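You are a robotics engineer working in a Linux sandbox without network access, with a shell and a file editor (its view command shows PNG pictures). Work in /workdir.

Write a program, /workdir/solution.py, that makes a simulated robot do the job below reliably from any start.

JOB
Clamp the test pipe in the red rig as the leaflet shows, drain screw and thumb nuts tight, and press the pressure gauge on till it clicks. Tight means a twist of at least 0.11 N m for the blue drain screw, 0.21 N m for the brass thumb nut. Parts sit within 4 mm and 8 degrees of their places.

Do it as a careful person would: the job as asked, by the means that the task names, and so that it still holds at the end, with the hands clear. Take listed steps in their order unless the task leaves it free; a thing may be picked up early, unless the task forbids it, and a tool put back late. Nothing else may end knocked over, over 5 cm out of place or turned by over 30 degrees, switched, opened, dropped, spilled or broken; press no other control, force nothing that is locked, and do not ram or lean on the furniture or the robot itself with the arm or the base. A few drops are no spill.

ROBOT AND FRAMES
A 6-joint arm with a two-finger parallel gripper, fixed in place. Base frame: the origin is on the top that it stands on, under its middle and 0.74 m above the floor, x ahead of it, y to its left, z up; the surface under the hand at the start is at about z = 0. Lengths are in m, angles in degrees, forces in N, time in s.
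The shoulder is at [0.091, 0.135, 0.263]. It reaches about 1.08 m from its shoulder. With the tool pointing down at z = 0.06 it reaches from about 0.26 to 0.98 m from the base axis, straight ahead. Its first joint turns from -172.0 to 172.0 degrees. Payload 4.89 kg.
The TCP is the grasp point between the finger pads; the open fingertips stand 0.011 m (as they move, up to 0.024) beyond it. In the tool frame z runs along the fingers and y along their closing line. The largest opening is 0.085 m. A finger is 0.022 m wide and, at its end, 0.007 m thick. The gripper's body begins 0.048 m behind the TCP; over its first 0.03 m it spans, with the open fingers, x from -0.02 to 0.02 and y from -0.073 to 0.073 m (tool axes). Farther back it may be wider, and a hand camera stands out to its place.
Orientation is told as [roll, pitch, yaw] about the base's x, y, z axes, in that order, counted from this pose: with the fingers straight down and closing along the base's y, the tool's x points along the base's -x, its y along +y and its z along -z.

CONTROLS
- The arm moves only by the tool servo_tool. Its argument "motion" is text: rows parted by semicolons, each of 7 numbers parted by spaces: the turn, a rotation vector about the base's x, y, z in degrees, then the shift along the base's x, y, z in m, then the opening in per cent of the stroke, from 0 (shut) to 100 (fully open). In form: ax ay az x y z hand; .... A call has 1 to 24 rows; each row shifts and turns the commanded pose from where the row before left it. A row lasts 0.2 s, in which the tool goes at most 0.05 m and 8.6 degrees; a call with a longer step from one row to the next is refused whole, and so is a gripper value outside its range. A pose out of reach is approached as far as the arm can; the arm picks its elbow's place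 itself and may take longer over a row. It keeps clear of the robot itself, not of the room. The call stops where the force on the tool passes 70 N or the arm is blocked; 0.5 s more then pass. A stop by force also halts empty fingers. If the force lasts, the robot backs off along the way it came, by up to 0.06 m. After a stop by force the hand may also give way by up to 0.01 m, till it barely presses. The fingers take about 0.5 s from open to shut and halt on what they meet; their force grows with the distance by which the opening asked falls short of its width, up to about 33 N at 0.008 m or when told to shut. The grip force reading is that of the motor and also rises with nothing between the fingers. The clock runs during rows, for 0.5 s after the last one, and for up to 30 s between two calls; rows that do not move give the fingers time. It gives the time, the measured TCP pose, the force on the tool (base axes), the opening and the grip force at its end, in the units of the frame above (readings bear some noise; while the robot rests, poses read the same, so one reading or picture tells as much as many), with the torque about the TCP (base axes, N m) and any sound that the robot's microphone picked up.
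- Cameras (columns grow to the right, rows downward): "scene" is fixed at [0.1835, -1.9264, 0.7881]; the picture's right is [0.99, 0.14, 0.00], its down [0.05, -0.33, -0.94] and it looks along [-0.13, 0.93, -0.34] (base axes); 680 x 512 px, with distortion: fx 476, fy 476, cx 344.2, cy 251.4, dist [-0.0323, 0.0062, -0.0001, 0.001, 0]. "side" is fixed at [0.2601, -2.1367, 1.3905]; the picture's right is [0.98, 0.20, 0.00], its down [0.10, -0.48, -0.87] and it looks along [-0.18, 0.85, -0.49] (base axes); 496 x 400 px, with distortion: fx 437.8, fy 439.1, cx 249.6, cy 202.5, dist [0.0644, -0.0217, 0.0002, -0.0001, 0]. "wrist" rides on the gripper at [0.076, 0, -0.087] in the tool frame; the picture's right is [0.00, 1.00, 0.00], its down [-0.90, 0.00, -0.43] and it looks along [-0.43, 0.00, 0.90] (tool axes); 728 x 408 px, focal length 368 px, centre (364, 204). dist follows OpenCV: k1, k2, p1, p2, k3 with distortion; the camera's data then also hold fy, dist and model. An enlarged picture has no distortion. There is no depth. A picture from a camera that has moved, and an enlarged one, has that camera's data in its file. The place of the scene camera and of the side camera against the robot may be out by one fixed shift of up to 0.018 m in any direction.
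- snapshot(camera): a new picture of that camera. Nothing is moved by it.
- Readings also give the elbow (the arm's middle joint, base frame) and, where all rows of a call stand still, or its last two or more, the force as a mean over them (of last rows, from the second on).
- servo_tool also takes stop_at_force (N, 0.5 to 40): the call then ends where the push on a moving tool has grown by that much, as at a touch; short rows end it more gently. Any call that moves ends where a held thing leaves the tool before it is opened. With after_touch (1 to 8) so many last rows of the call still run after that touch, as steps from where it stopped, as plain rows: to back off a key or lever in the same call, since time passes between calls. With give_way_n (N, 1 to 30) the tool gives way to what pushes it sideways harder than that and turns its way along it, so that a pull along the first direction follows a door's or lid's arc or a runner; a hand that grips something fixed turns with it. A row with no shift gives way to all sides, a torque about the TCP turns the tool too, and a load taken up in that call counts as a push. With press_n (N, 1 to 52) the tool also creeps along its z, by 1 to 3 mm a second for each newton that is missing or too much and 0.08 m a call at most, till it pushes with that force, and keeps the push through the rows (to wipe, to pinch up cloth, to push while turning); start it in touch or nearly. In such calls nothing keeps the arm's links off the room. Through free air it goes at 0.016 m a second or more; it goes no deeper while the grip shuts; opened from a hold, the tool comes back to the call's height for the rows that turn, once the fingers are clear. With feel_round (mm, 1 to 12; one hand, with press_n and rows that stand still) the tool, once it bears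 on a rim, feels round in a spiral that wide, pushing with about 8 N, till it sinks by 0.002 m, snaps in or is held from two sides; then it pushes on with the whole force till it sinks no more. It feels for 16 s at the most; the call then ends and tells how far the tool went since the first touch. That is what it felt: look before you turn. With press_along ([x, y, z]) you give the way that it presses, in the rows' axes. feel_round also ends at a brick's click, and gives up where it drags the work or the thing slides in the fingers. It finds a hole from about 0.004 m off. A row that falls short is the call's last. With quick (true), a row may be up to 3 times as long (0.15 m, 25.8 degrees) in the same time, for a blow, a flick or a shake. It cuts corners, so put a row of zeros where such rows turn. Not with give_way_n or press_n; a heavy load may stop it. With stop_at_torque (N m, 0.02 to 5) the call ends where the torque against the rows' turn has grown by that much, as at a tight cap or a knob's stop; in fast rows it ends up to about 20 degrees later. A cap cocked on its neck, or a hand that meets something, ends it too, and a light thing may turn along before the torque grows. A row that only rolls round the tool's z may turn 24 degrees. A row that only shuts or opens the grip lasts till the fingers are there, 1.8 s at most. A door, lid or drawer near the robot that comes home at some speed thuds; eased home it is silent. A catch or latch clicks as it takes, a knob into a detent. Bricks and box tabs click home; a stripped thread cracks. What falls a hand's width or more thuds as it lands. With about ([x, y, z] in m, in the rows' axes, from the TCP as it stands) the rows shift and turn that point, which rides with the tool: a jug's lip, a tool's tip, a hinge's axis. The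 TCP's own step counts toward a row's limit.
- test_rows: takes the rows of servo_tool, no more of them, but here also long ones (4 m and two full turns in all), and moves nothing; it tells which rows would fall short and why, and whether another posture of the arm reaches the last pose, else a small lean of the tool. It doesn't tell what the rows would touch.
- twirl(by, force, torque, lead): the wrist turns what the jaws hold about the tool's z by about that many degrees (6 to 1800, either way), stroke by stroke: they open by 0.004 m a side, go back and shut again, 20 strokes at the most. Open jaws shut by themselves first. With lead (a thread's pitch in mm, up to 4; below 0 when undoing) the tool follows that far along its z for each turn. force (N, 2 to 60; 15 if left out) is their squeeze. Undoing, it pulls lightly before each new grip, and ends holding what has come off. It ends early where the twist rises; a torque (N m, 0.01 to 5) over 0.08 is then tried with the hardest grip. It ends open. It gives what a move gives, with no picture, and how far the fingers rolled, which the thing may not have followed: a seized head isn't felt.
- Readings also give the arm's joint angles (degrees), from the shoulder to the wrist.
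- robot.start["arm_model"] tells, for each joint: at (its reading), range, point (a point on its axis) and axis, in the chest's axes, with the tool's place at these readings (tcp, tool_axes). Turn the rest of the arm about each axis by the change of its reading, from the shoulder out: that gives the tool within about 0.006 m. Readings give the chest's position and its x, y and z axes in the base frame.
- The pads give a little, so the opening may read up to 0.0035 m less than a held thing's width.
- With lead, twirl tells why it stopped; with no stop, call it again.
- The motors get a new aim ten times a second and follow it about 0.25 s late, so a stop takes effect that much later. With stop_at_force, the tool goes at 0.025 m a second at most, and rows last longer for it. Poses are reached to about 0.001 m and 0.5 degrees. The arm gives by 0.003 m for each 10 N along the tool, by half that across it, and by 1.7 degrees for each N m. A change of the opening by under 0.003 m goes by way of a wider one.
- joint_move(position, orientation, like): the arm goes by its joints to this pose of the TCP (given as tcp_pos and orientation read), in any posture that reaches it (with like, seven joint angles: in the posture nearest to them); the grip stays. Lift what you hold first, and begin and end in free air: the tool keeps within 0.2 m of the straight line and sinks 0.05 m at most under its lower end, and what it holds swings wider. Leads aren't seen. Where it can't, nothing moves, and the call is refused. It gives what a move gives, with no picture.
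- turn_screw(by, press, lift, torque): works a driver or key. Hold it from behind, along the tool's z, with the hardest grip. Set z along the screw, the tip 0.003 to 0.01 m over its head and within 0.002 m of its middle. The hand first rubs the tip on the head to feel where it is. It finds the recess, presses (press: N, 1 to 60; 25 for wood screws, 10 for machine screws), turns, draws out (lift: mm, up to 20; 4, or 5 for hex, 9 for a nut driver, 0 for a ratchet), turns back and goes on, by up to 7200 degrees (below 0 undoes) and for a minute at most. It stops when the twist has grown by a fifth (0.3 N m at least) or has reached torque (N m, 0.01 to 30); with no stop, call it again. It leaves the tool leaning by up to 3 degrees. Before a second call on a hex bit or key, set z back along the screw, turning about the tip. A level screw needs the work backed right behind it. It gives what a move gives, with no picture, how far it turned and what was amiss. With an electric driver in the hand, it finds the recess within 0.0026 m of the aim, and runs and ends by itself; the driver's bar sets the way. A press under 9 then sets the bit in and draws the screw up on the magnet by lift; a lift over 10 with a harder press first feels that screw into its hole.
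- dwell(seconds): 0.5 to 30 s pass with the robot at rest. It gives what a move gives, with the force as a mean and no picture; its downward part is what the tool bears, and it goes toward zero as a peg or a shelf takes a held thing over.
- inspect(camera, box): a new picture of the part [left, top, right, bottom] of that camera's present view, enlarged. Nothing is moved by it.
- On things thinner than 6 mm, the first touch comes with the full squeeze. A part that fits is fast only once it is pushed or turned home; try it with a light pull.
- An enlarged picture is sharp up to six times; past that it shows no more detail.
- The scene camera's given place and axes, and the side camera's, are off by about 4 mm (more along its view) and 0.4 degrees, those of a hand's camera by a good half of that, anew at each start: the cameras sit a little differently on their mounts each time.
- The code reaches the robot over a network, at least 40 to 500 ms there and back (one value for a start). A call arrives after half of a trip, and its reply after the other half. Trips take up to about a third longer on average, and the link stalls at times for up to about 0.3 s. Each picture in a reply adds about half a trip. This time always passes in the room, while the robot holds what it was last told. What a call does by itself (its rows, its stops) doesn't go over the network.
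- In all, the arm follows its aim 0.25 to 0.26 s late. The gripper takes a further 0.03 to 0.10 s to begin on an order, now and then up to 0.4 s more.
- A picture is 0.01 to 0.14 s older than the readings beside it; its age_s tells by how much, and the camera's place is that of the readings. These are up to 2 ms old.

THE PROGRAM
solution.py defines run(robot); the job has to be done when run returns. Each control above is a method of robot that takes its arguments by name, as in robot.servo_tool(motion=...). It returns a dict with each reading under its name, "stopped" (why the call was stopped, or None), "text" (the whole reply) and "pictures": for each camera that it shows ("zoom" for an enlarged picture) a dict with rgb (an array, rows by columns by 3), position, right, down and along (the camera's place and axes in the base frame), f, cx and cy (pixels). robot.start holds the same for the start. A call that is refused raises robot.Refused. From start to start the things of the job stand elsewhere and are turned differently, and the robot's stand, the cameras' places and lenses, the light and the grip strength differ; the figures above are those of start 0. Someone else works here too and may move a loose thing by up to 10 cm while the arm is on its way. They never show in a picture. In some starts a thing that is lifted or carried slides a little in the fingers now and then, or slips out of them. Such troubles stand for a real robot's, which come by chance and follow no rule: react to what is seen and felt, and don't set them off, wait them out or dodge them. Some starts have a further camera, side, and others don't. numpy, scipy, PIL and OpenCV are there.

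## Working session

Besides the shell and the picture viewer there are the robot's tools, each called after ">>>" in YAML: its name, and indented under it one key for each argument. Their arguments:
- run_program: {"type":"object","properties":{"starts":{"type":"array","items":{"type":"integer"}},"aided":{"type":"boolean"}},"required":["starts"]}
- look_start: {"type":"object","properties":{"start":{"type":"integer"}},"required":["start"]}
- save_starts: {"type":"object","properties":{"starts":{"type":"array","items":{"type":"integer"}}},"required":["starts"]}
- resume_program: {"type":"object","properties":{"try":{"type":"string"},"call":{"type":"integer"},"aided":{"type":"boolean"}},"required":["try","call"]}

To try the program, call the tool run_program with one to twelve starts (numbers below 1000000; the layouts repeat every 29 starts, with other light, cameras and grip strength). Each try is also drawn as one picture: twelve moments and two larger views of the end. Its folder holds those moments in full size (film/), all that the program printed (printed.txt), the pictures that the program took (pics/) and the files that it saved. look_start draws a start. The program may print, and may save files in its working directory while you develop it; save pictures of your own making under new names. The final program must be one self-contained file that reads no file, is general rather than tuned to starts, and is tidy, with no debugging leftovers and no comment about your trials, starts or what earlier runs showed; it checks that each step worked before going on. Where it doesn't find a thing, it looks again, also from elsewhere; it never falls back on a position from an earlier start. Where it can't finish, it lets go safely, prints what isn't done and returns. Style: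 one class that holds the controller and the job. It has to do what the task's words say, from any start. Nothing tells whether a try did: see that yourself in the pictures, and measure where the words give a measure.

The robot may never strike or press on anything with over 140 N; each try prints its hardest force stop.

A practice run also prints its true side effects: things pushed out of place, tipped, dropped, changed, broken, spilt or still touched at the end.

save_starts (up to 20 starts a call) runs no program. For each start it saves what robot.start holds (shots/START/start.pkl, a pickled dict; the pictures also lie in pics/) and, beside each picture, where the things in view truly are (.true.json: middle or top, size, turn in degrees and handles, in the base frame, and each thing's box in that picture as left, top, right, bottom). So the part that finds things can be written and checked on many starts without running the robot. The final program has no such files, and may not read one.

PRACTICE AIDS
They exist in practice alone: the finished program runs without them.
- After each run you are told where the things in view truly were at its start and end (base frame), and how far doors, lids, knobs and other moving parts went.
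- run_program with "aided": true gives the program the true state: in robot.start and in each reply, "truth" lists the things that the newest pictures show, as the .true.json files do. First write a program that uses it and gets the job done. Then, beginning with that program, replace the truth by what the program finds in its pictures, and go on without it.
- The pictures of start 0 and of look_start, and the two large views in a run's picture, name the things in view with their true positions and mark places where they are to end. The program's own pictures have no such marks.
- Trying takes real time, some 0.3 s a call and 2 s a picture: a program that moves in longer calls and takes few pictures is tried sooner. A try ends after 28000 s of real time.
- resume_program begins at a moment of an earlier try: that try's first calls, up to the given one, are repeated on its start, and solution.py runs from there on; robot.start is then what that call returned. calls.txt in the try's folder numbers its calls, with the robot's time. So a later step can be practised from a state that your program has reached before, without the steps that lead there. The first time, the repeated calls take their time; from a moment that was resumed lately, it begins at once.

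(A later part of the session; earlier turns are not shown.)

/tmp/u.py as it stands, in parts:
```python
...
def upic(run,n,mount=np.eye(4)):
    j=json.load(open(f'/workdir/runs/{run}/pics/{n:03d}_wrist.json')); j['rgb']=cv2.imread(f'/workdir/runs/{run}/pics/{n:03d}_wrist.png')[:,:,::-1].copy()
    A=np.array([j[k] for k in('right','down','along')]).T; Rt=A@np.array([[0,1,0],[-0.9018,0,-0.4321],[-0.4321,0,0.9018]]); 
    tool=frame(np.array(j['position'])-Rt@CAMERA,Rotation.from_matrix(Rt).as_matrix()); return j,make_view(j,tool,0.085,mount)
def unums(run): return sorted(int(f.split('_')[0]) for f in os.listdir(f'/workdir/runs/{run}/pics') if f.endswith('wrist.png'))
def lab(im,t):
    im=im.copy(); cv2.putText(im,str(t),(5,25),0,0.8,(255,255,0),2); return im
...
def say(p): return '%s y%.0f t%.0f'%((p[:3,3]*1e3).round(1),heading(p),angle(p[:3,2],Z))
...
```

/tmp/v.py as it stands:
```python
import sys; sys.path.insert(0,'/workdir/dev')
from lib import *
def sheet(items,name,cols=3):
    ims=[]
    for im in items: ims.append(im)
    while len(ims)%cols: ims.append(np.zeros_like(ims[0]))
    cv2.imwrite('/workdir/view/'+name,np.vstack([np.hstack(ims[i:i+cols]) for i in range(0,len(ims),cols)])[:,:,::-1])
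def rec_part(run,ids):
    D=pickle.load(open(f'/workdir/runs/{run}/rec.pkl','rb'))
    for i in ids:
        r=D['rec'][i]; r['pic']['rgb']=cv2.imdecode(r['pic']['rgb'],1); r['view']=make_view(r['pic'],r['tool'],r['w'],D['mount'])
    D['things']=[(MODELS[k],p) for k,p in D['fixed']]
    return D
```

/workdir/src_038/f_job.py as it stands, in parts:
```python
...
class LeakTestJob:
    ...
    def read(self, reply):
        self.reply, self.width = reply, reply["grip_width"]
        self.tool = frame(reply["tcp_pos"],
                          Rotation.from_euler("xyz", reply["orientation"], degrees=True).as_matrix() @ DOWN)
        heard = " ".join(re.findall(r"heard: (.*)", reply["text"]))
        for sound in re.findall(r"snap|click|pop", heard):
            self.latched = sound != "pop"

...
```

View /workdir/runs/038_start124/film.png

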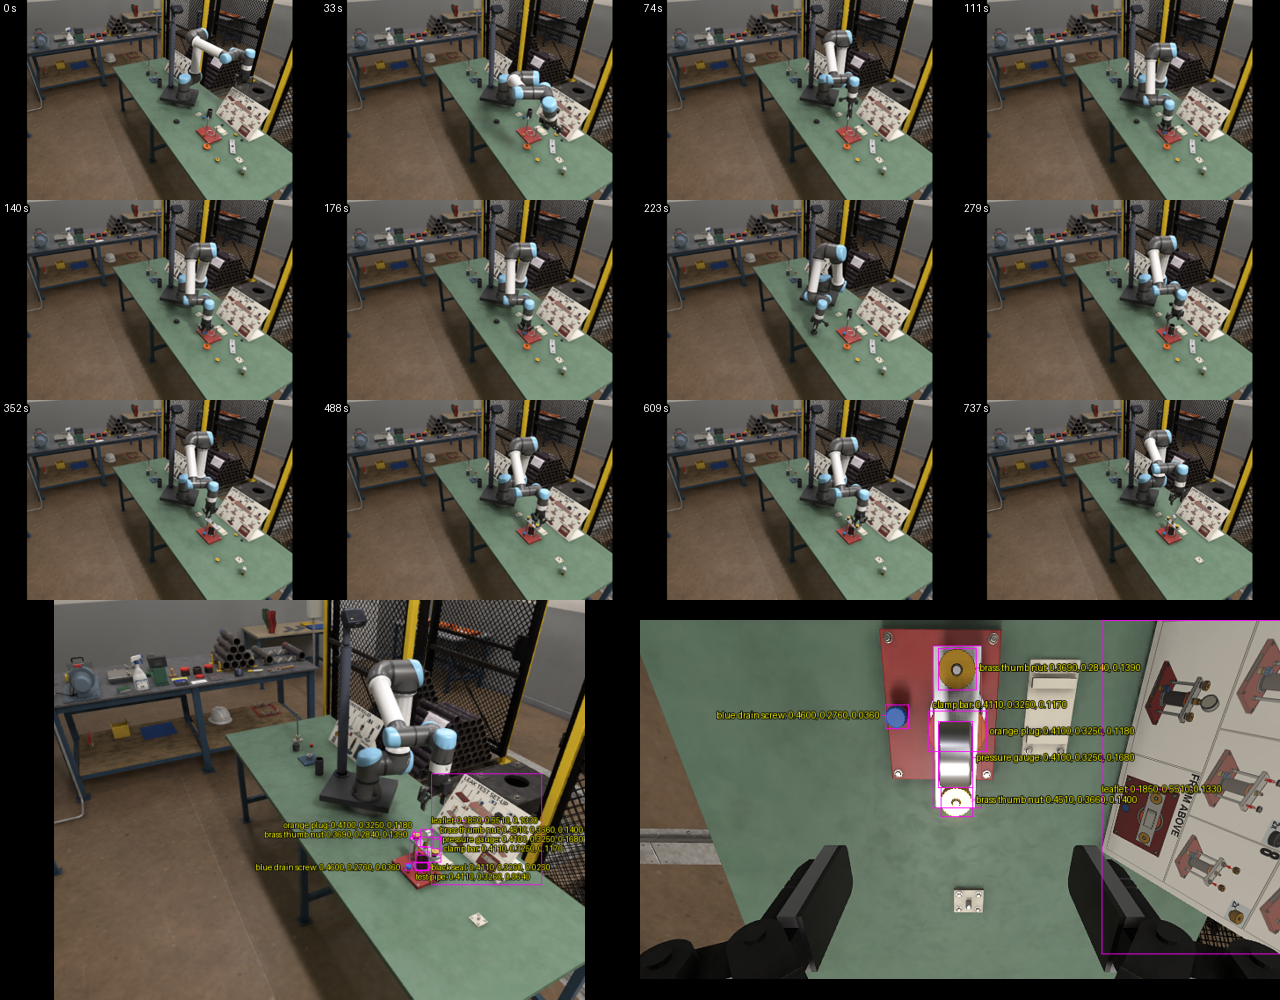

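```bash
cd /workdir; export OMP_NUM_THREADS=1 OPENBLAS_NUM_THREADS=1; grep -l -i -E "crack|stripp" runs/*/log.txt runs/*/printed.txt 2>/dev/null | head; echo "--"; grep -h "tight at" runs/*/printed.txt | grep screw | awk '{print $4}' | sort -n | uniq -c | tr '\n' ';'; echo; grep -h "tight at" runs/*/printed.txt | grep nut | awk '{print $4; print $6}' | sort -n | uniq -c | tr '\n' ';'; echo; grep -E "tight at.*0\.(3[3-9]|[4-9])" runs/*/printed.txt
cat > /tmp/w.py <<'E'
exec(open('/tmp/u.py').read())
rows=[]
for s,c in ((120,(0.572,-0.305)),(124,(0.411,0.325)),(125,(0.573,-0.233))):
    run=f'038_start{s}'; N=[n for n in unums(run) if n>0]; ims=[]
    for n in N:
        j,v=upic(run,n)
        if np.linalg.norm(v.tool[:2,3]-c)<0.075 and 0.17<v.tool[2,3]<0.225: ims.append((n,j['rgb']))
    print(s,[n for n,_ in ims])
    rows.append(np.hstack([lab(cv2.resize(im,(400,224)),f'{s}:{n}') for n,im in ims[-5:-1]]))
cv2.imwrite('/workdir/view/w.png',np.vstack(rows)[:,:,::-1])
E
python3 /tmp/w.py
```

```text
--
      2 0.16;     18 0.17;     16 0.18;      9 0.19;     14 0.20;     14 0.21;      4 0.22;      2 0.23;      1 0.24;      3 0.26;      3 0.27;      2 0.29;      1 0.30;      3 0.31;      1 0.32;      1 0.33;      2 0.34;      2 0.35;      1 0.36;      3 0.38;      1 0.39;      2 0.40;      1 0.41;      1 0.42;      1 0.48;      1 0.49;
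      1 m;     36 0.26;     28 0.27;     21 0.28;     18 0.29;     16 0.30;      8 0.31;      7 0.32;      5 0.33;      2 0.34;      6 0.35;      3 0.36;      1 0.37;      3 0.38;      1 0.39;      3 0.40;      2 0.41;      3 0.42;      2 0.43;      1 0.46;      1 0.50;      1 0.52;      2 0.53;      1 0.54;
runs/019_start0/printed.txt:screw: tight at 0.34 N m
runs/019_start0/printed.txt:nut: tight at 0.38 N m
runs/019_start3/printed.txt:screw: tight at 0.38 N m
runs/020_start12/printed.txt:nut: tight at 0.31 and 0.36 N m
runs/020_start16/printed.txt:nut: tight at 0.41 and 0.36 N m
runs/020_start17/printed.txt:screw: tight at 0.35 N m
runs/020_start21/printed.txt:nut: tight at 0.35 and 0.31 N m
runs/020_start3/printed.txt:nut: tight at 0.43 and 0.38 N m
runs/022_start14/printed.txt:nut: tight at 0.26 and 0.42 N m
runs/022_start15/printed.txt:screw: tight at 0.33 N m
runs/022_start15/printed.txt:nut: tight at 0.54 and 0.33 N m
runs/022_start19/printed.txt:nut: tight at 0.27 and 0.35 N m
runs/022_start5/printed.txt:nut: tight at 0.30 and 0.43 N m
runs/024_start11/printed.txt:screw: tight at 0.34 N m
runs/024_start11/printed.txt:nut: tight at 0.40 and 0.32 N m
runs/024_start21/printed.txt:screw: tight at 0.36 N m
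runs/024_start23/printed.txt:nut: tight at 0.26 and 0.35 N m
runs/026_start13/printed.txt:nut: tight at 0.26 and 0.35 N m
runs/026_start18/printed.txt:screw: tight at 0.49 N m
runs/026_start3/printed.txt:screw: tight at 0.40 N m
runs/026_start3/printed.txt:nut: tight at 0.29 and 0.53 N m
runs/026_start7/printed.txt:nut: tight at 0.28 and 0.40 N m
runs/028_start20/printed.txt:screw: tight at 0.38 N m
runs/028_start20/printed.txt:nut: tight at 0.53 and 0.28 N m
runs/028_start22/printed.txt:screw: tight at 0.40 N m
runs/028_start22/printed.txt:nut: tight at 0.27 and 0.33 N m
runs/028_start30/printed.txt:nut: tight at 0.26 and 0.33 N m
runs/029_start11/printed.txt:screw: tight at 0.35 N m
runs/029_start14/printed.txt:screw: tight at 0.39 N m
runs/029_start20/printed.txt:nut: tight at 0.27 and 0.41 N m
runs/029_start3/printed.txt:nut: tight at 0.28 and 0.34 N m
runs/030_start14/printed.txt:screw: tight at 0.38 N m
runs/030_start9/printed.txt:screw: tight at 0.41 N m
runs/031_start12/printed.txt:nut: tight at 0.26 and 0.42 N m
runs/031_start9/printed.txt:nut: tight at 0.27 and 0.34 N m
runs/032_start101/printed.txt:nut: tight at 0.32 and 0.33 N m
runs/032_start103/printed.txt:screw: tight at 0.48 N m
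runs/032_start103/printed.txt:nut: tight at 0.28 and 0.33 N m
runs/032_start104/printed.txt:nut: tight at 0.28 and 0.37 N m
runs/032_start105/printed.txt:nut: tight at 0.40 and 0.38 N m
runs/032_start106/printed.txt:nut: tight at 0.29 and 0.35 N m
runs/034_start111/printed.txt:nut: tight at 0.26 and 0.50 N m
runs/034_start115/printed.txt:nut: tight at 0.27 and 0.36 N m
runs/035_start111/printed.txt:nut: tight at 0.26 and 0.52 N m
runs/035_start113/printed.txt:nut: tight at 0.27 and 0.35 N m
runs/037_start16/printed.txt:nut: tight at 0.28 and 0.46 N m
runs/037_start4/printed.txt:nut: tight at 0.26 and 0.39 N m
runs/038_start121/printed.txt:screw: tight at 0.42 N m
runs/038_start121/printed.txt:nut: tight at 0.32 and 0.42 N m
120 [174, 179, 191, 197, 209, 214, 217, 221, 280, 286, 298, 333]
124 [189, 194, 206, 211, 223, 230, 242, 247, 259, 295]
125 [179, 191, 196, 210, 215, 228, 235, 248, 284]
```

View /workdir/view/w.png

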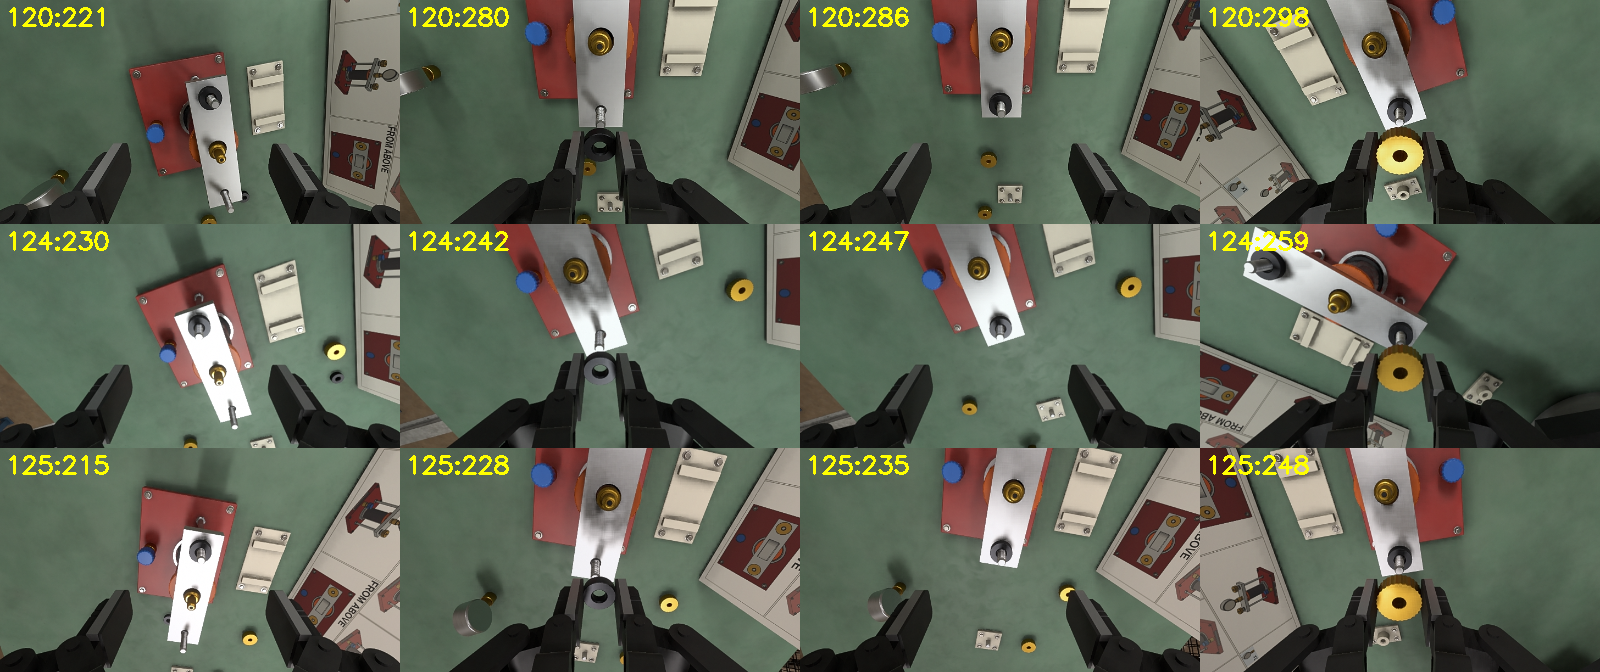

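>>> run_program:
  starts: [127,128,129,130,131,132,133,134,135,136]

```text
start 127: the program ran to its end; ended at 1507 s after 957 calls; force stops 0; side effects: leak nut on the floor; picture: runs/039_start127/film.png
truly, at the start (base frame, m): black seal middle [0.245, -0.279, 0.01], turned -17.0 degrees; test pipe middle [0.062, -0.309, 0.04], turned 37.0 degrees; orange plug middle [0.39, -0.255, 0.026], turned 156.0 degrees; clamp bar middle [0.562, -0.383, 0.013], turned -30.0 degrees; black washer middle [0.408, -0.578, 0.004], turned 43.0 degrees; black washer middle [0.58, -0.573, 0.004], turned -137.0 degrees; blue drain screw middle [0.312, -0.219, 0.017], turned 95.0 degrees; brass thumb nut middle [0.27, -0.48, 0.008], turned 44.0 degrees; brass thumb nut middle [0.314, -0.655, 0.008], turned -35.0 degrees; pressure gauge middle [0.496, -0.61, 0.039], turned -30.0 degrees; leaflet middle [0.677, -0.233, 0.133], turned -46.0 degrees
truly, at the end (base frame, m): black seal middle [0.396, -0.409, 0.026], turned 176.0 degrees; test pipe middle [0.397, -0.409, 0.064], turned 162.0 degrees; orange plug middle [0.396, -0.41, 0.118], turned 151.0 degrees; clamp bar middle [0.396, -0.41, 0.118], turned -45.0 degrees; black washer middle [0.437, -0.451, 0.128], turned 37.0 degrees; black washer middle [0.355, -0.368, 0.128], turned 169.0 degrees; blue drain screw middle [0.347, -0.46, 0.036], turned -68.0 degrees; brass thumb nut middle [0.355, -0.369, 0.142], turned 120.0 degrees; brass thumb nut middle [0.386, -1.298, -0.732], turned -179.0 degrees; pressure gauge middle [0.496, -0.61, 0.039], turned -30.0 degrees
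screw: tight at 0.17 N m
Trying again, as the nut has left the fingers.
Trying again, as no nut is to be found within reach.
Trying again, as no nut is to be found within reach.
Trying again, as no nut is to be found within reach.
Trying again, as no nut is to be found within reach.
Trying again, as no nut is to be found within reach.
Trying again, as no nut is to be found within reach.
Trying again, as no nut is to be found within reach.
Stopped, as no nut is to be found within reach. Not done: nut, gauge.

start 128: the program ran to its end; ended at 805 s after 421 calls; force stops 0; side effects: none; picture: runs/039_start128/film.png
truly, at the start (base frame, m): black seal middle [0.125, -0.424, 0.01], turned -155.0 degrees; test pipe middle [0.091, -0.288, 0.04], turned 153.0 degrees; orange plug middle [0.241, -0.271, 0.026], turned -8.0 degrees; clamp bar middle [0.41, -0.361, 0.017], turned 173.0 degrees; black washer middle [0.364, -0.687, 0.004], turned 160.0 degrees; black washer middle [0.589, -0.497, 0.004], turned -27.0 degrees; blue drain screw middle [0.291, -0.214, 0.017], turned 158.0 degrees; brass thumb nut middle [0.244, -0.376, 0.008], turned 50.0 degrees; brass thumb nut middle [0.519, -0.527, 0.008], turned 105.0 degrees; pressure gauge middle [0.443, -0.612, 0.039], turned 120.0 degrees
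truly, at the end (base frame, m): black seal middle [0.326, -0.481, 0.026], turned 60.0 degrees; test pipe middle [0.326, -0.481, 0.064], turned -79.0 degrees; orange plug middle [0.325, -0.481, 0.118], turned -12.0 degrees; clamp bar middle [0.325, -0.482, 0.117], turned 135.0 degrees; black washer middle [0.366, -0.522, 0.128], turned 159.0 degrees; black washer middle [0.284, -0.44, 0.127], turned -92.0 degrees; blue drain screw middle [0.276, -0.53, 0.036], turned 0.0 degrees; brass thumb nut middle [0.366, -0.522, 0.14], turned 163.0 degrees; brass thumb nut middle [0.284, -0.44, 0.139], turned -49.0 degrees; pressure gauge middle [0.325, -0.481, 0.168], turned -45.0 degrees; leaflet middle [0.506, -0.208, 0.133], turned -46.0 degrees
screw: tight at 0.21 N m
nut: tight at 0.49 and 0.30 N m
The pipe is clamped and the gauge is on.

start 129: the program ran to its end; ended at 885 s after 481 calls; force stops 0; side effects: none; picture: runs/039_start129/film.png
truly, at the start (base frame, m): black seal middle [0.443, -0.086, 0.01], turned -110.0 degrees; test pipe middle [0.313, -0.155, 0.04], turned 162.0 degrees; orange plug middle [0.566, -0.021, 0.026], turned -49.0 degrees; clamp bar middle [0.736, -0.334, 0.006], turned 51.0 degrees; black washer middle [0.911, -0.368, 0.004], turned 64.0 degrees; black washer middle [0.648, -0.406, 0.004], turned -56.0 degrees; blue drain screw middle [0.528, 0.04, 0.017], turned 11.0 degrees; brass thumb nut middle [0.716, -0.263, 0.008], turned -142.0 degrees; brass thumb nut middle [0.674, -0.082, 0.008], turned 96.0 degrees; pressure gauge middle [0.624, -0.335, 0.039], turned 145.0 degrees; leaflet middle [0.789, -0.002, 0.133], turned -46.0 degrees
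truly, at the end (base frame, m): black seal middle [0.573, -0.233, 0.026], turned -82.0 degrees; test pipe middle [0.573, -0.233, 0.064], turned 85.0 degrees; orange plug middle [0.573, -0.233, 0.118], turned -69.0 degrees; clamp bar middle [0.572, -0.233, 0.117], turned -45.0 degrees; black washer middle [0.613, -0.275, 0.128], turned 53.0 degrees; black washer middle [0.531, -0.193, 0.127], turned 11.0 degrees; blue drain screw middle [0.523, -0.283, 0.036], turned -143.0 degrees; brass thumb nut middle [0.532, -0.192, 0.139], turned 122.0 degrees; brass thumb nut middle [0.614, -0.274, 0.14], turned -99.0 degrees; pressure gauge middle [0.573, -0.233, 0.168], turned -45.0 degrees; leaflet middle [0.789, -0.002, 0.133], turned -46.0 degrees
screw: tight at 0.18 N m
Trying again, as the seal has left the fingers.
Trying again, as the seal has left the fingers.
Trying again, as the pipe has left the fingers.
nut: tight at 0.27 and 0.28 N m
The pipe is clamped and the gauge is on.

start 130: the program ran to its end; ended at 1009 s after 487 calls; force stops 0; side effects: none; picture: runs/039_start130/film.png
truly, at the start (base frame, m): black seal middle [0.349, -0.596, 0.01], turned -65.0 degrees; test pipe middle [0.309, -0.236, 0.04], turned 4.0 degrees; orange plug middle [0.198, -0.279, 0.026], turned 104.0 degrees; clamp bar middle [0.487, -0.372, 0.016], turned -61.0 degrees; black washer middle [0.49, -0.438, 0.004], turned -141.0 degrees; black washer middle [0.556, -0.53, 0.004], turned 135.0 degrees; blue drain screw middle [0.329, -0.091, 0.017], turned -52.0 degrees; brass thumb nut middle [0.637, -0.485, 0.008], turned 163.0 degrees; brass thumb nut middle [0.589, -0.346, 0.008], turned 180.0 degrees; pressure gauge middle [0.499, -0.257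, 0.039], turned -63.0 degrees; leaflet middle [0.525, -0.079, 0.133], turned -45.0 degrees
truly, at the end (base frame, m): black seal middle [0.36, -0.375, 0.026], turned 128.0 degrees; test pipe middle [0.36, -0.375, 0.064], turned 22.0 degrees; orange plug middle [0.361, -0.375, 0.118], turned 129.0 degrees; clamp bar middle [0.361, -0.375, 0.117], turned -45.0 degrees; black washer middle [0.401, -0.416, 0.128], turned -153.0 degrees; black washer middle [0.319, -0.334, 0.127], turned 97.0 degrees; blue drain screw middle [0.311, -0.424, 0.036], turned -37.0 degrees; brass thumb nut middle [0.32, -0.334, 0.139], turned 44.0 degrees; brass thumb nut middle [0.402, -0.416, 0.139], turned -89.0 degrees; pressure gauge middle [0.36, -0.375, 0.168], turned -45.0 degrees; leaflet middle [0.525, -0.079, 0.133], turned -45.0 degrees
Trying again, as the screw has left the fingers.
screw: tight at 0.19 N m
Trying again, as the bar has left the fingers.
nut: tight at 0.26 and 0.28 N m
The pipe is clamped and the gauge is on.

start 131: the program ran to its end; ended at 809 s after 381 calls; force stops 0; side effects: none; picture: runs/039_start131/film.png
truly, at the start (base frame, m): black seal middle [0.233, -0.299, 0.01], turned -27.0 degrees; test pipe middle [0.256, -0.092, 0.04], turned -13.0 degrees; orange plug middle [0.393, -0.254, 0.026], turned -118.0 degrees; clamp bar middle [0.53, -0.193, 0.012], turned 123.0 degrees; black washer middle [0.621, -0.643, 0.004], turned 114.0 degrees; black washer middle [0.696, -0.371, 0.004], turned -46.0 degrees; blue drain screw middle [0.318, -0.218, 0.017], turned -67.0 degrees; brass thumb nut middle [0.735, -0.466, 0.008], turned -19.0 degrees; brass thumb nut middle [0.402, -0.558, 0.008], turned 155.0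 degrees; pressure gauge middle [0.582, -0.51, 0.039], turned 20.0 degrees
truly, at the end (base frame, m): black seal middle [0.502, -0.375, 0.026], turned 168.0 degrees; test pipe middle [0.501, -0.375, 0.064], turned -150.0 degrees; orange plug middle [0.502, -0.375, 0.118], turned 27.0 degrees; clamp bar middle [0.502, -0.375, 0.117], turned 135.0 degrees; black washer middle [0.543, -0.416, 0.127], turned 111.0 degrees; black washer middle [0.461, -0.334, 0.127], turned -62.0 degrees; blue drain screw middle [0.453, -0.424, 0.036], turned -159.0 degrees; brass thumb nut middle [0.543, -0.416, 0.139], turned 154.0 degrees; brass thumb nut middle [0.461, -0.334, 0.139], turned 109.0 degrees; pressure gauge middle [0.502, -0.375, 0.168], turned -45.0 degrees; leaflet middle [0.761, -0.188, 0.133], turned -47.0 degrees
screw: tight at 0.17 N m
nut: tight at 0.27 and 0.27 N m
The pipe is clamped and the gauge is on.

start 132: the program ran to its end; ended at 914 s after 461 calls; force stops 0; side effects: none; picture: runs/039_start132/film.png
truly, at the start (base frame, m): black seal middle [0.477, 0.056, 0.01], turned 90.0 degrees; test pipe middle [0.531, -0.12, 0.04], turned -25.0 degrees; orange plug middle [0.528, -0.341, 0.026], turned 144.0 degrees; clamp bar middle [0.898, 0.005, 0.006], turned 165.0 degrees; black washer middle [0.919, -0.137, 0.004], turned 45.0 degrees; black washer middle [0.827, -0.09, 0.004], turned 123.0 degrees; blue drain screw middle [0.404, -0.193, 0.017], turned -69.0 degrees; brass thumb nut middle [1.028, -0.179, 0.008], turned -92.0 degrees; brass thumb nut middle [1.072, -0.081, 0.008], turned -16.0 degrees; pressure gauge middle [0.858, -0.193, 0.039], turned 143.0 degrees; leaflet middle [0.748, 0.188, 0.133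], turned 4.0 degrees
truly, at the end (base frame, m): black seal middle [0.671, -0.11, 0.026], turned -51.0 degrees; test pipe middle [0.67, -0.11, 0.064], turned -3.0 degrees; orange plug middle [0.67, -0.111, 0.118], turned 173.0 degrees; clamp bar middle [0.671, -0.111, 0.117], turned 180.0 degrees; black washer middle [0.728, -0.111, 0.127], turned 8.0 degrees; black washer middle [0.611, -0.11, 0.127], turned 117.0 degrees; blue drain screw middle [0.67, -0.18, 0.036], turned -167.0 degrees; brass thumb nut middle [0.728, -0.11, 0.139], turned -74.0 degrees; brass thumb nut middle [0.612, -0.11, 0.139], turned -44.0 degrees; pressure gauge middle [0.67, -0.111, 0.168], turned 0.0 degrees; leaflet middle [0.748, 0.188, 0.133], turned 4.0 degrees
screw: tight at 0.16 N m
nut: tight at 0.26 and 0.27 N m
The pipe is clamped and the gauge is on.

start 133: the program ran to its end; ended at 796 s after 403 calls; force stops 0; side effects: none; picture: runs/039_start133/film.png
truly, at the start (base frame, m): black seal middle [0.497, -0.565, 0.01], turned -17.0 degrees; test pipe middle [0.342, -0.706, 0.04], turned -157.0 degrees; orange plug middle [0.222, -0.645, 0.026], turned -157.0 degrees; clamp bar middle [0.155, -0.375, 0.012], turned 106.0 degrees; black washer middle [0.435, -0.205, 0.004], turned -159.0 degrees; black washer middle [0.302, -0.617, 0.004], turned -63.0 degrees; brass thumb nut middle [0.185, -0.12, 0.008], turned 31.0 degrees; brass thumb nut middle [0.459, -0.39, 0.008], turned 133.0 degrees; pressure gauge middle [0.275, -0.278, 0.039], turned -85.0 degrees; leaflet middle [-0.002, -0.505, 0.133], turned 92.0 degrees
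truly, at the end (base frame, m): black seal middle [0.31, -0.48, 0.026], turned -8.0 degrees; test pipe middle [0.31, -0.48, 0.064], turned 174.0 degrees; orange plug middle [0.31, -0.48, 0.118], turned -150.0 degrees; clamp bar middle [0.31, -0.48, 0.117], turned 89.0 degrees; black washer middle [0.311, -0.422, 0.128], turned 164.0 degrees; black washer middle [0.311, -0.538, 0.127], turned -99.0 degrees; blue drain screw middle [0.38, -0.48, 0.036], turned -142.0 degrees; brass thumb nut middle [0.31, -0.422, 0.14], turned 30.0 degrees; brass thumb nut middle [0.31, -0.538, 0.139], turned 11.0 degrees; pressure gauge middle [0.31, -0.48, 0.168], turned 90.0 degrees; leaflet middle [-0.002, -0.505, 0.133], turned 92.0 degrees
screw: tight at 0.18 N m
nut: tight at 0.44 and 0.26 N m
The pipe is clamped and the gauge is on.

start 134: the program ran to its end; ended at 736 s after 367 calls; force stops 0; side effects: none; picture: runs/039_start134/film.png
truly, at the start (base frame, m): black seal middle [0.27, -0.344, 0.01], turned 138.0 degrees; test pipe middle [0.359, -0.076, 0.04], turned 132.0 degrees; orange plug middle [0.346, -0.284, 0.026], turned -146.0 degrees; clamp bar middle [0.513, -0.364, 0.018], turned -45.0 degrees; black washer middle [0.535, -0.314, 0.004], turned -20.0 degrees; black washer middle [0.651, -0.576, 0.004], turned -157.0 degrees; blue drain screw middle [0.161, -0.383, 0.017], turned 12.0 degrees; brass thumb nut middle [0.27, -0.472, 0.008], turned -21.0 degrees; brass thumb nut middle [0.566, -0.607, 0.008], turned 105.0 degrees; pressure gauge middle [0.663, -0.48, 0.039], turned 33.0 degrees
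truly, at the end (base frame, m): black seal middle [0.431, -0.446, 0.026], turned -28.0 degrees; test pipe middle [0.431, -0.446, 0.064], turned 126.0 degrees; orange plug middle [0.432, -0.446, 0.118], turned -141.0 degrees; clamp bar middle [0.432, -0.445, 0.118], turned -45.0 degrees; black washer middle [0.472, -0.486, 0.128], turned -124.0 degrees; black washer middle [0.391, -0.404, 0.128], turned -179.0 degrees; blue drain screw middle [0.382, -0.495, 0.036], turned -98.0 degrees; brass thumb nut middle [0.39, -0.404, 0.14], turned 80.0 degrees; brass thumb nut middle [0.472, -0.486, 0.14], turned 78.0 degrees; pressure gauge middle [0.432, -0.446, 0.169], turned -45.0 degrees; leaflet middle [0.64, -0.225, 0.133], turned -46.0 degrees
screw: tight at 0.21 N m
nut: tight at 0.27 and 0.28 N m
The pipe is clamped and the gauge is on.

start 135: the program ran to its end; ended at 675 s after 364 calls; force stops 0; side effects: none; picture: runs/039_start135/film.png
truly, at the start (base frame, m): black seal middle [0.567, 0.047, 0.01], turned -124.0 degrees; test pipe middle [0.485, -0.211, 0.04], turned 155.0 degrees; orange plug middle [0.663, -0.113, 0.026], turned -44.0 degrees; clamp bar middle [0.7, -0.515, 0.006], turned -128.0 degrees; black washer middle [0.73, -0.566, 0.004], turned 144.0 degrees; black washer middle [0.575, -0.188, 0.004], turned 104.0 degrees; blue drain screw middle [0.732, -0.136, 0.017], turned 111.0 degrees; brass thumb nut middle [0.664, -0.645, 0.008], turned -62.0 degrees; brass thumb nut middle [0.568, -0.458, 0.008], turned -170.0 degrees; pressure gauge middle [0.793, -0.534, 0.039], turned -14.0 degrees
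truly, at the end (base frame, m): black seal middle [0.643, -0.304, 0.026], turned 81.0 degrees; test pipe middle [0.643, -0.305, 0.064], turned 133.0 degrees; orange plug middle [0.643, -0.304, 0.118], turned -61.0 degrees; clamp bar middle [0.643, -0.303, 0.118], turned -44.0 degrees; black washer middle [0.684, -0.344, 0.128], turned 89.0 degrees; black washer middle [0.603, -0.263, 0.128], turned 99.0 degrees; blue drain screw middle [0.594, -0.353, 0.036], turned 8.0 degrees; brass thumb nut middle [0.685, -0.345, 0.14], turned -66.0 degrees; brass thumb nut middle [0.602, -0.263, 0.14], turned -52.0 degrees; pressure gauge middle [0.643, -0.304, 0.169], turned -45.0 degrees; leaflet middle [0.871, -0.078, 0.133], turned -46.0 degrees
screw: tight at 0.20 N m
nut: tight at 0.26 and 0.27 N m
The pipe is clamped and the gauge is on.

start 136: the program ran to its end; ended at 787 s after 420 calls; force stops 0; side effects: none; picture: runs/039_start136/film.png
truly, at the start (base frame, m): black seal middle [0.353, 0.013, 0.01], turned 163.0 degrees; test pipe middle [0.262, 0.085, 0.04], turned 171.0 degrees; orange plug middle [0.217, 0.258, 0.026], turned 28.0 degrees; clamp bar middle [0.507, 0.497, 0.006], turned 137.0 degrees; black washer middle [0.308, 0.307, 0.004], turned -106.0 degrees; black washer middle [0.522, 0.148, 0.004], turned -39.0 degrees; blue drain screw middle [0.601, 0.139, 0.017], turned 150.0 degrees; brass thumb nut middle [0.577, 0.503, 0.008], turned -131.0 degrees; brass thumb nut middle [0.619, 0.308, 0.008], turned 130.0 degrees; pressure gauge middle [0.473, 0.423, 0.039], turned -2.0 degrees
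truly, at the end (base frame, m): black seal middle [0.446, 0.29, 0.026], turned 119.0 degrees; test pipe middle [0.446, 0.29, 0.064], turned -5.0 degrees; orange plug middle [0.446, 0.29, 0.118], turned 153.0 degrees; clamp bar middle [0.445, 0.29, 0.117], turned -135.0 degrees; black washer middle [0.404, 0.248, 0.127], turned -151.0 degrees; black washer middle [0.487, 0.33, 0.127], turned -24.0 degrees; blue drain screw middle [0.495, 0.241, 0.036], turned -12.0 degrees; brass thumb nut middle [0.486, 0.331, 0.139], turned 61.0 degrees; brass thumb nut middle [0.404, 0.249, 0.139], turned 44.0 degrees; pressure gauge middle [0.446, 0.29, 0.168], turned 45.0 degrees; leaflet middle [0.22, 0.515, 0.133], turned 45.0 degrees
screw: tight at 0.19 N m
nut: tight at 0.27 and 0.34 N m
The pipe is clamped and the gauge is on.
```

```bash
cd /workdir; md5sum solution.py; export OMP_NUM_THREADS=1 OPENBLAS_NUM_THREADS=1; cat > /tmp/w2.py <<'E'
exec(open('/tmp/u.py').read())
run='039_start127'; N=[n for n in unums(run) if 240<n<380]
ims=[]
for n in N:
    j,v=upic(run,n); print(n,say(v.tool)); ims.append((n,j['rgb']))
pickle.dump(ims,open('/tmp/ims127.pkl','wb'))
E
python3 /tmp/w2.py; sed -n 270,335p runs/039_start127/calls.txt | tr '\n' ';'
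```

```text
79f5bd4a818b71174edd756c0b6240d4  solution.py
250 [ 271.9 -477.8  125. ] y-172 t180
259 [ 356.8 -370.5  198.5] y-85 t180
283 [ 341.8 -686.8  205. ] y75 t144
287 [ 301.5 -572.1  212.2] y96 t170
290 [ 357.  -546.7  206.3] y108 t142
293 [ 292.6 -444.3  216. ] y96 t169
296 [ 194.8 -696.5  204.9] y94 t142
299 [ 163.  -575.7  213.7] y81 t170
302 [ 502.4 -702.7  215.5] y15 t155
306 [ 469.5 -621.8  215.9] y111 t172
309 [ 348.1 -835.7  217.7] y-14 t158
312 [ 336.7 -757.1  213.1] y96 t171
315 [ 535.  -376.3  207.9] y122 t143
318 [ 437.7 -304.2  213.6] y126 t171
322 [ 675.6 -552.9  213.2] y44 t152
325 [ 617.  -475.6  213.6] y126 t171
328 [ 163.3 -375.7  209.3] y93 t143
331 [ 138.4 -258.2  215. ] y110 t174
334 [  20.6 -514.3  208.5] y130 t145
337 [  39.9 -387.1  212.1] y135 t158
342 [ 646.  -808.5  216.6] y-24 t152
345 [ 609.1 -791.4  204.7] y45 t147
348 [ 475.  -909.2  203.9] y1 t141
351 [ 475.1 -910.6  201.3] y17 t143
355 [ 361.8 -195.2  206.6] y121 t143
363 [ 298.2 -166.   217.5] y111 t158
367 [ 796.8 -665.1  215.3] y-9 t152
370 [ 760.  -651.2  205.5] y59 t148
373 [ 330.1 -633.5  221.1] y95 t157
376 [ 301.1 -574.3  215. ] y96 t171
379 [ 341.  -684.7  207.8] y75 t144
270 498.4 s test_rows;271 503.0 s servo_tool;272 503.1 s snapshot;273 504.3 s test_rows;274 508.1 s servo_tool;275 508.2 s snapshot;276 508.6 s test_rows;277 510.9 s servo_tool;278 511.1 s snapshot;279 514.0 s test_rows;280 517.8 s servo_tool;281 517.9 s snapshot;282 518.3 s test_rows;283 522.1 s servo_tool;284 522.2 s snapshot;285 523.5 s test_rows;286 527.8 s servo_tool;287 527.9 s snapshot;288 528.3 s test_rows;289 530.9 s servo_tool;290 531.0 s snapshot;291 532.9 s test_rows;292 535.9 s servo_tool;293 536.0 s snapshot;294 536.4 s test_rows;295 539.0 s servo_tool;296 539.1 s snapshot;297 540.0 s test_rows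;298 546.2 s servo_tool;299 548.8 s servo_tool;300 548.9 s snapshot;301 549.3 s test_rows;302 552.8 s servo_tool;303 552.9 s snapshot;304 553.8 s test_rows;305 556.7 s servo_tool;306 556.9 s snapshot;307 557.3 s test_rows;308 559.3 s servo_tool;309 559.4 s snapshot;310 560.1 s test_rows;311 565.5 s servo_tool;312 566.3 s servo_tool;313 566.4 s snapshot;314 566.9 s test_rows;315 567.0 s test_rows;316 567.1 s test_rows;317 567.3 s test_rows;318 567.5 s test_rows;319 567.6 s test_rows;320 569.8 s servo_tool;321 569.9 s snapshot;322 571.3 s test_rows;323 576.5 s servo_tool;324 576.6 s snapshot;325 577.2 s test_rows;326 580.6 s servo_tool;327 580.7 s snapshot;328 581.8 s test_rows;329 585.6 s servo_tool;330 585.7 s snapshot;331 586.2 s test_rows;332 588.2 s servo_tool;333 588.3 s snapshot;334 589.8 s test_rows;335 592.4 s servo_tool;
```

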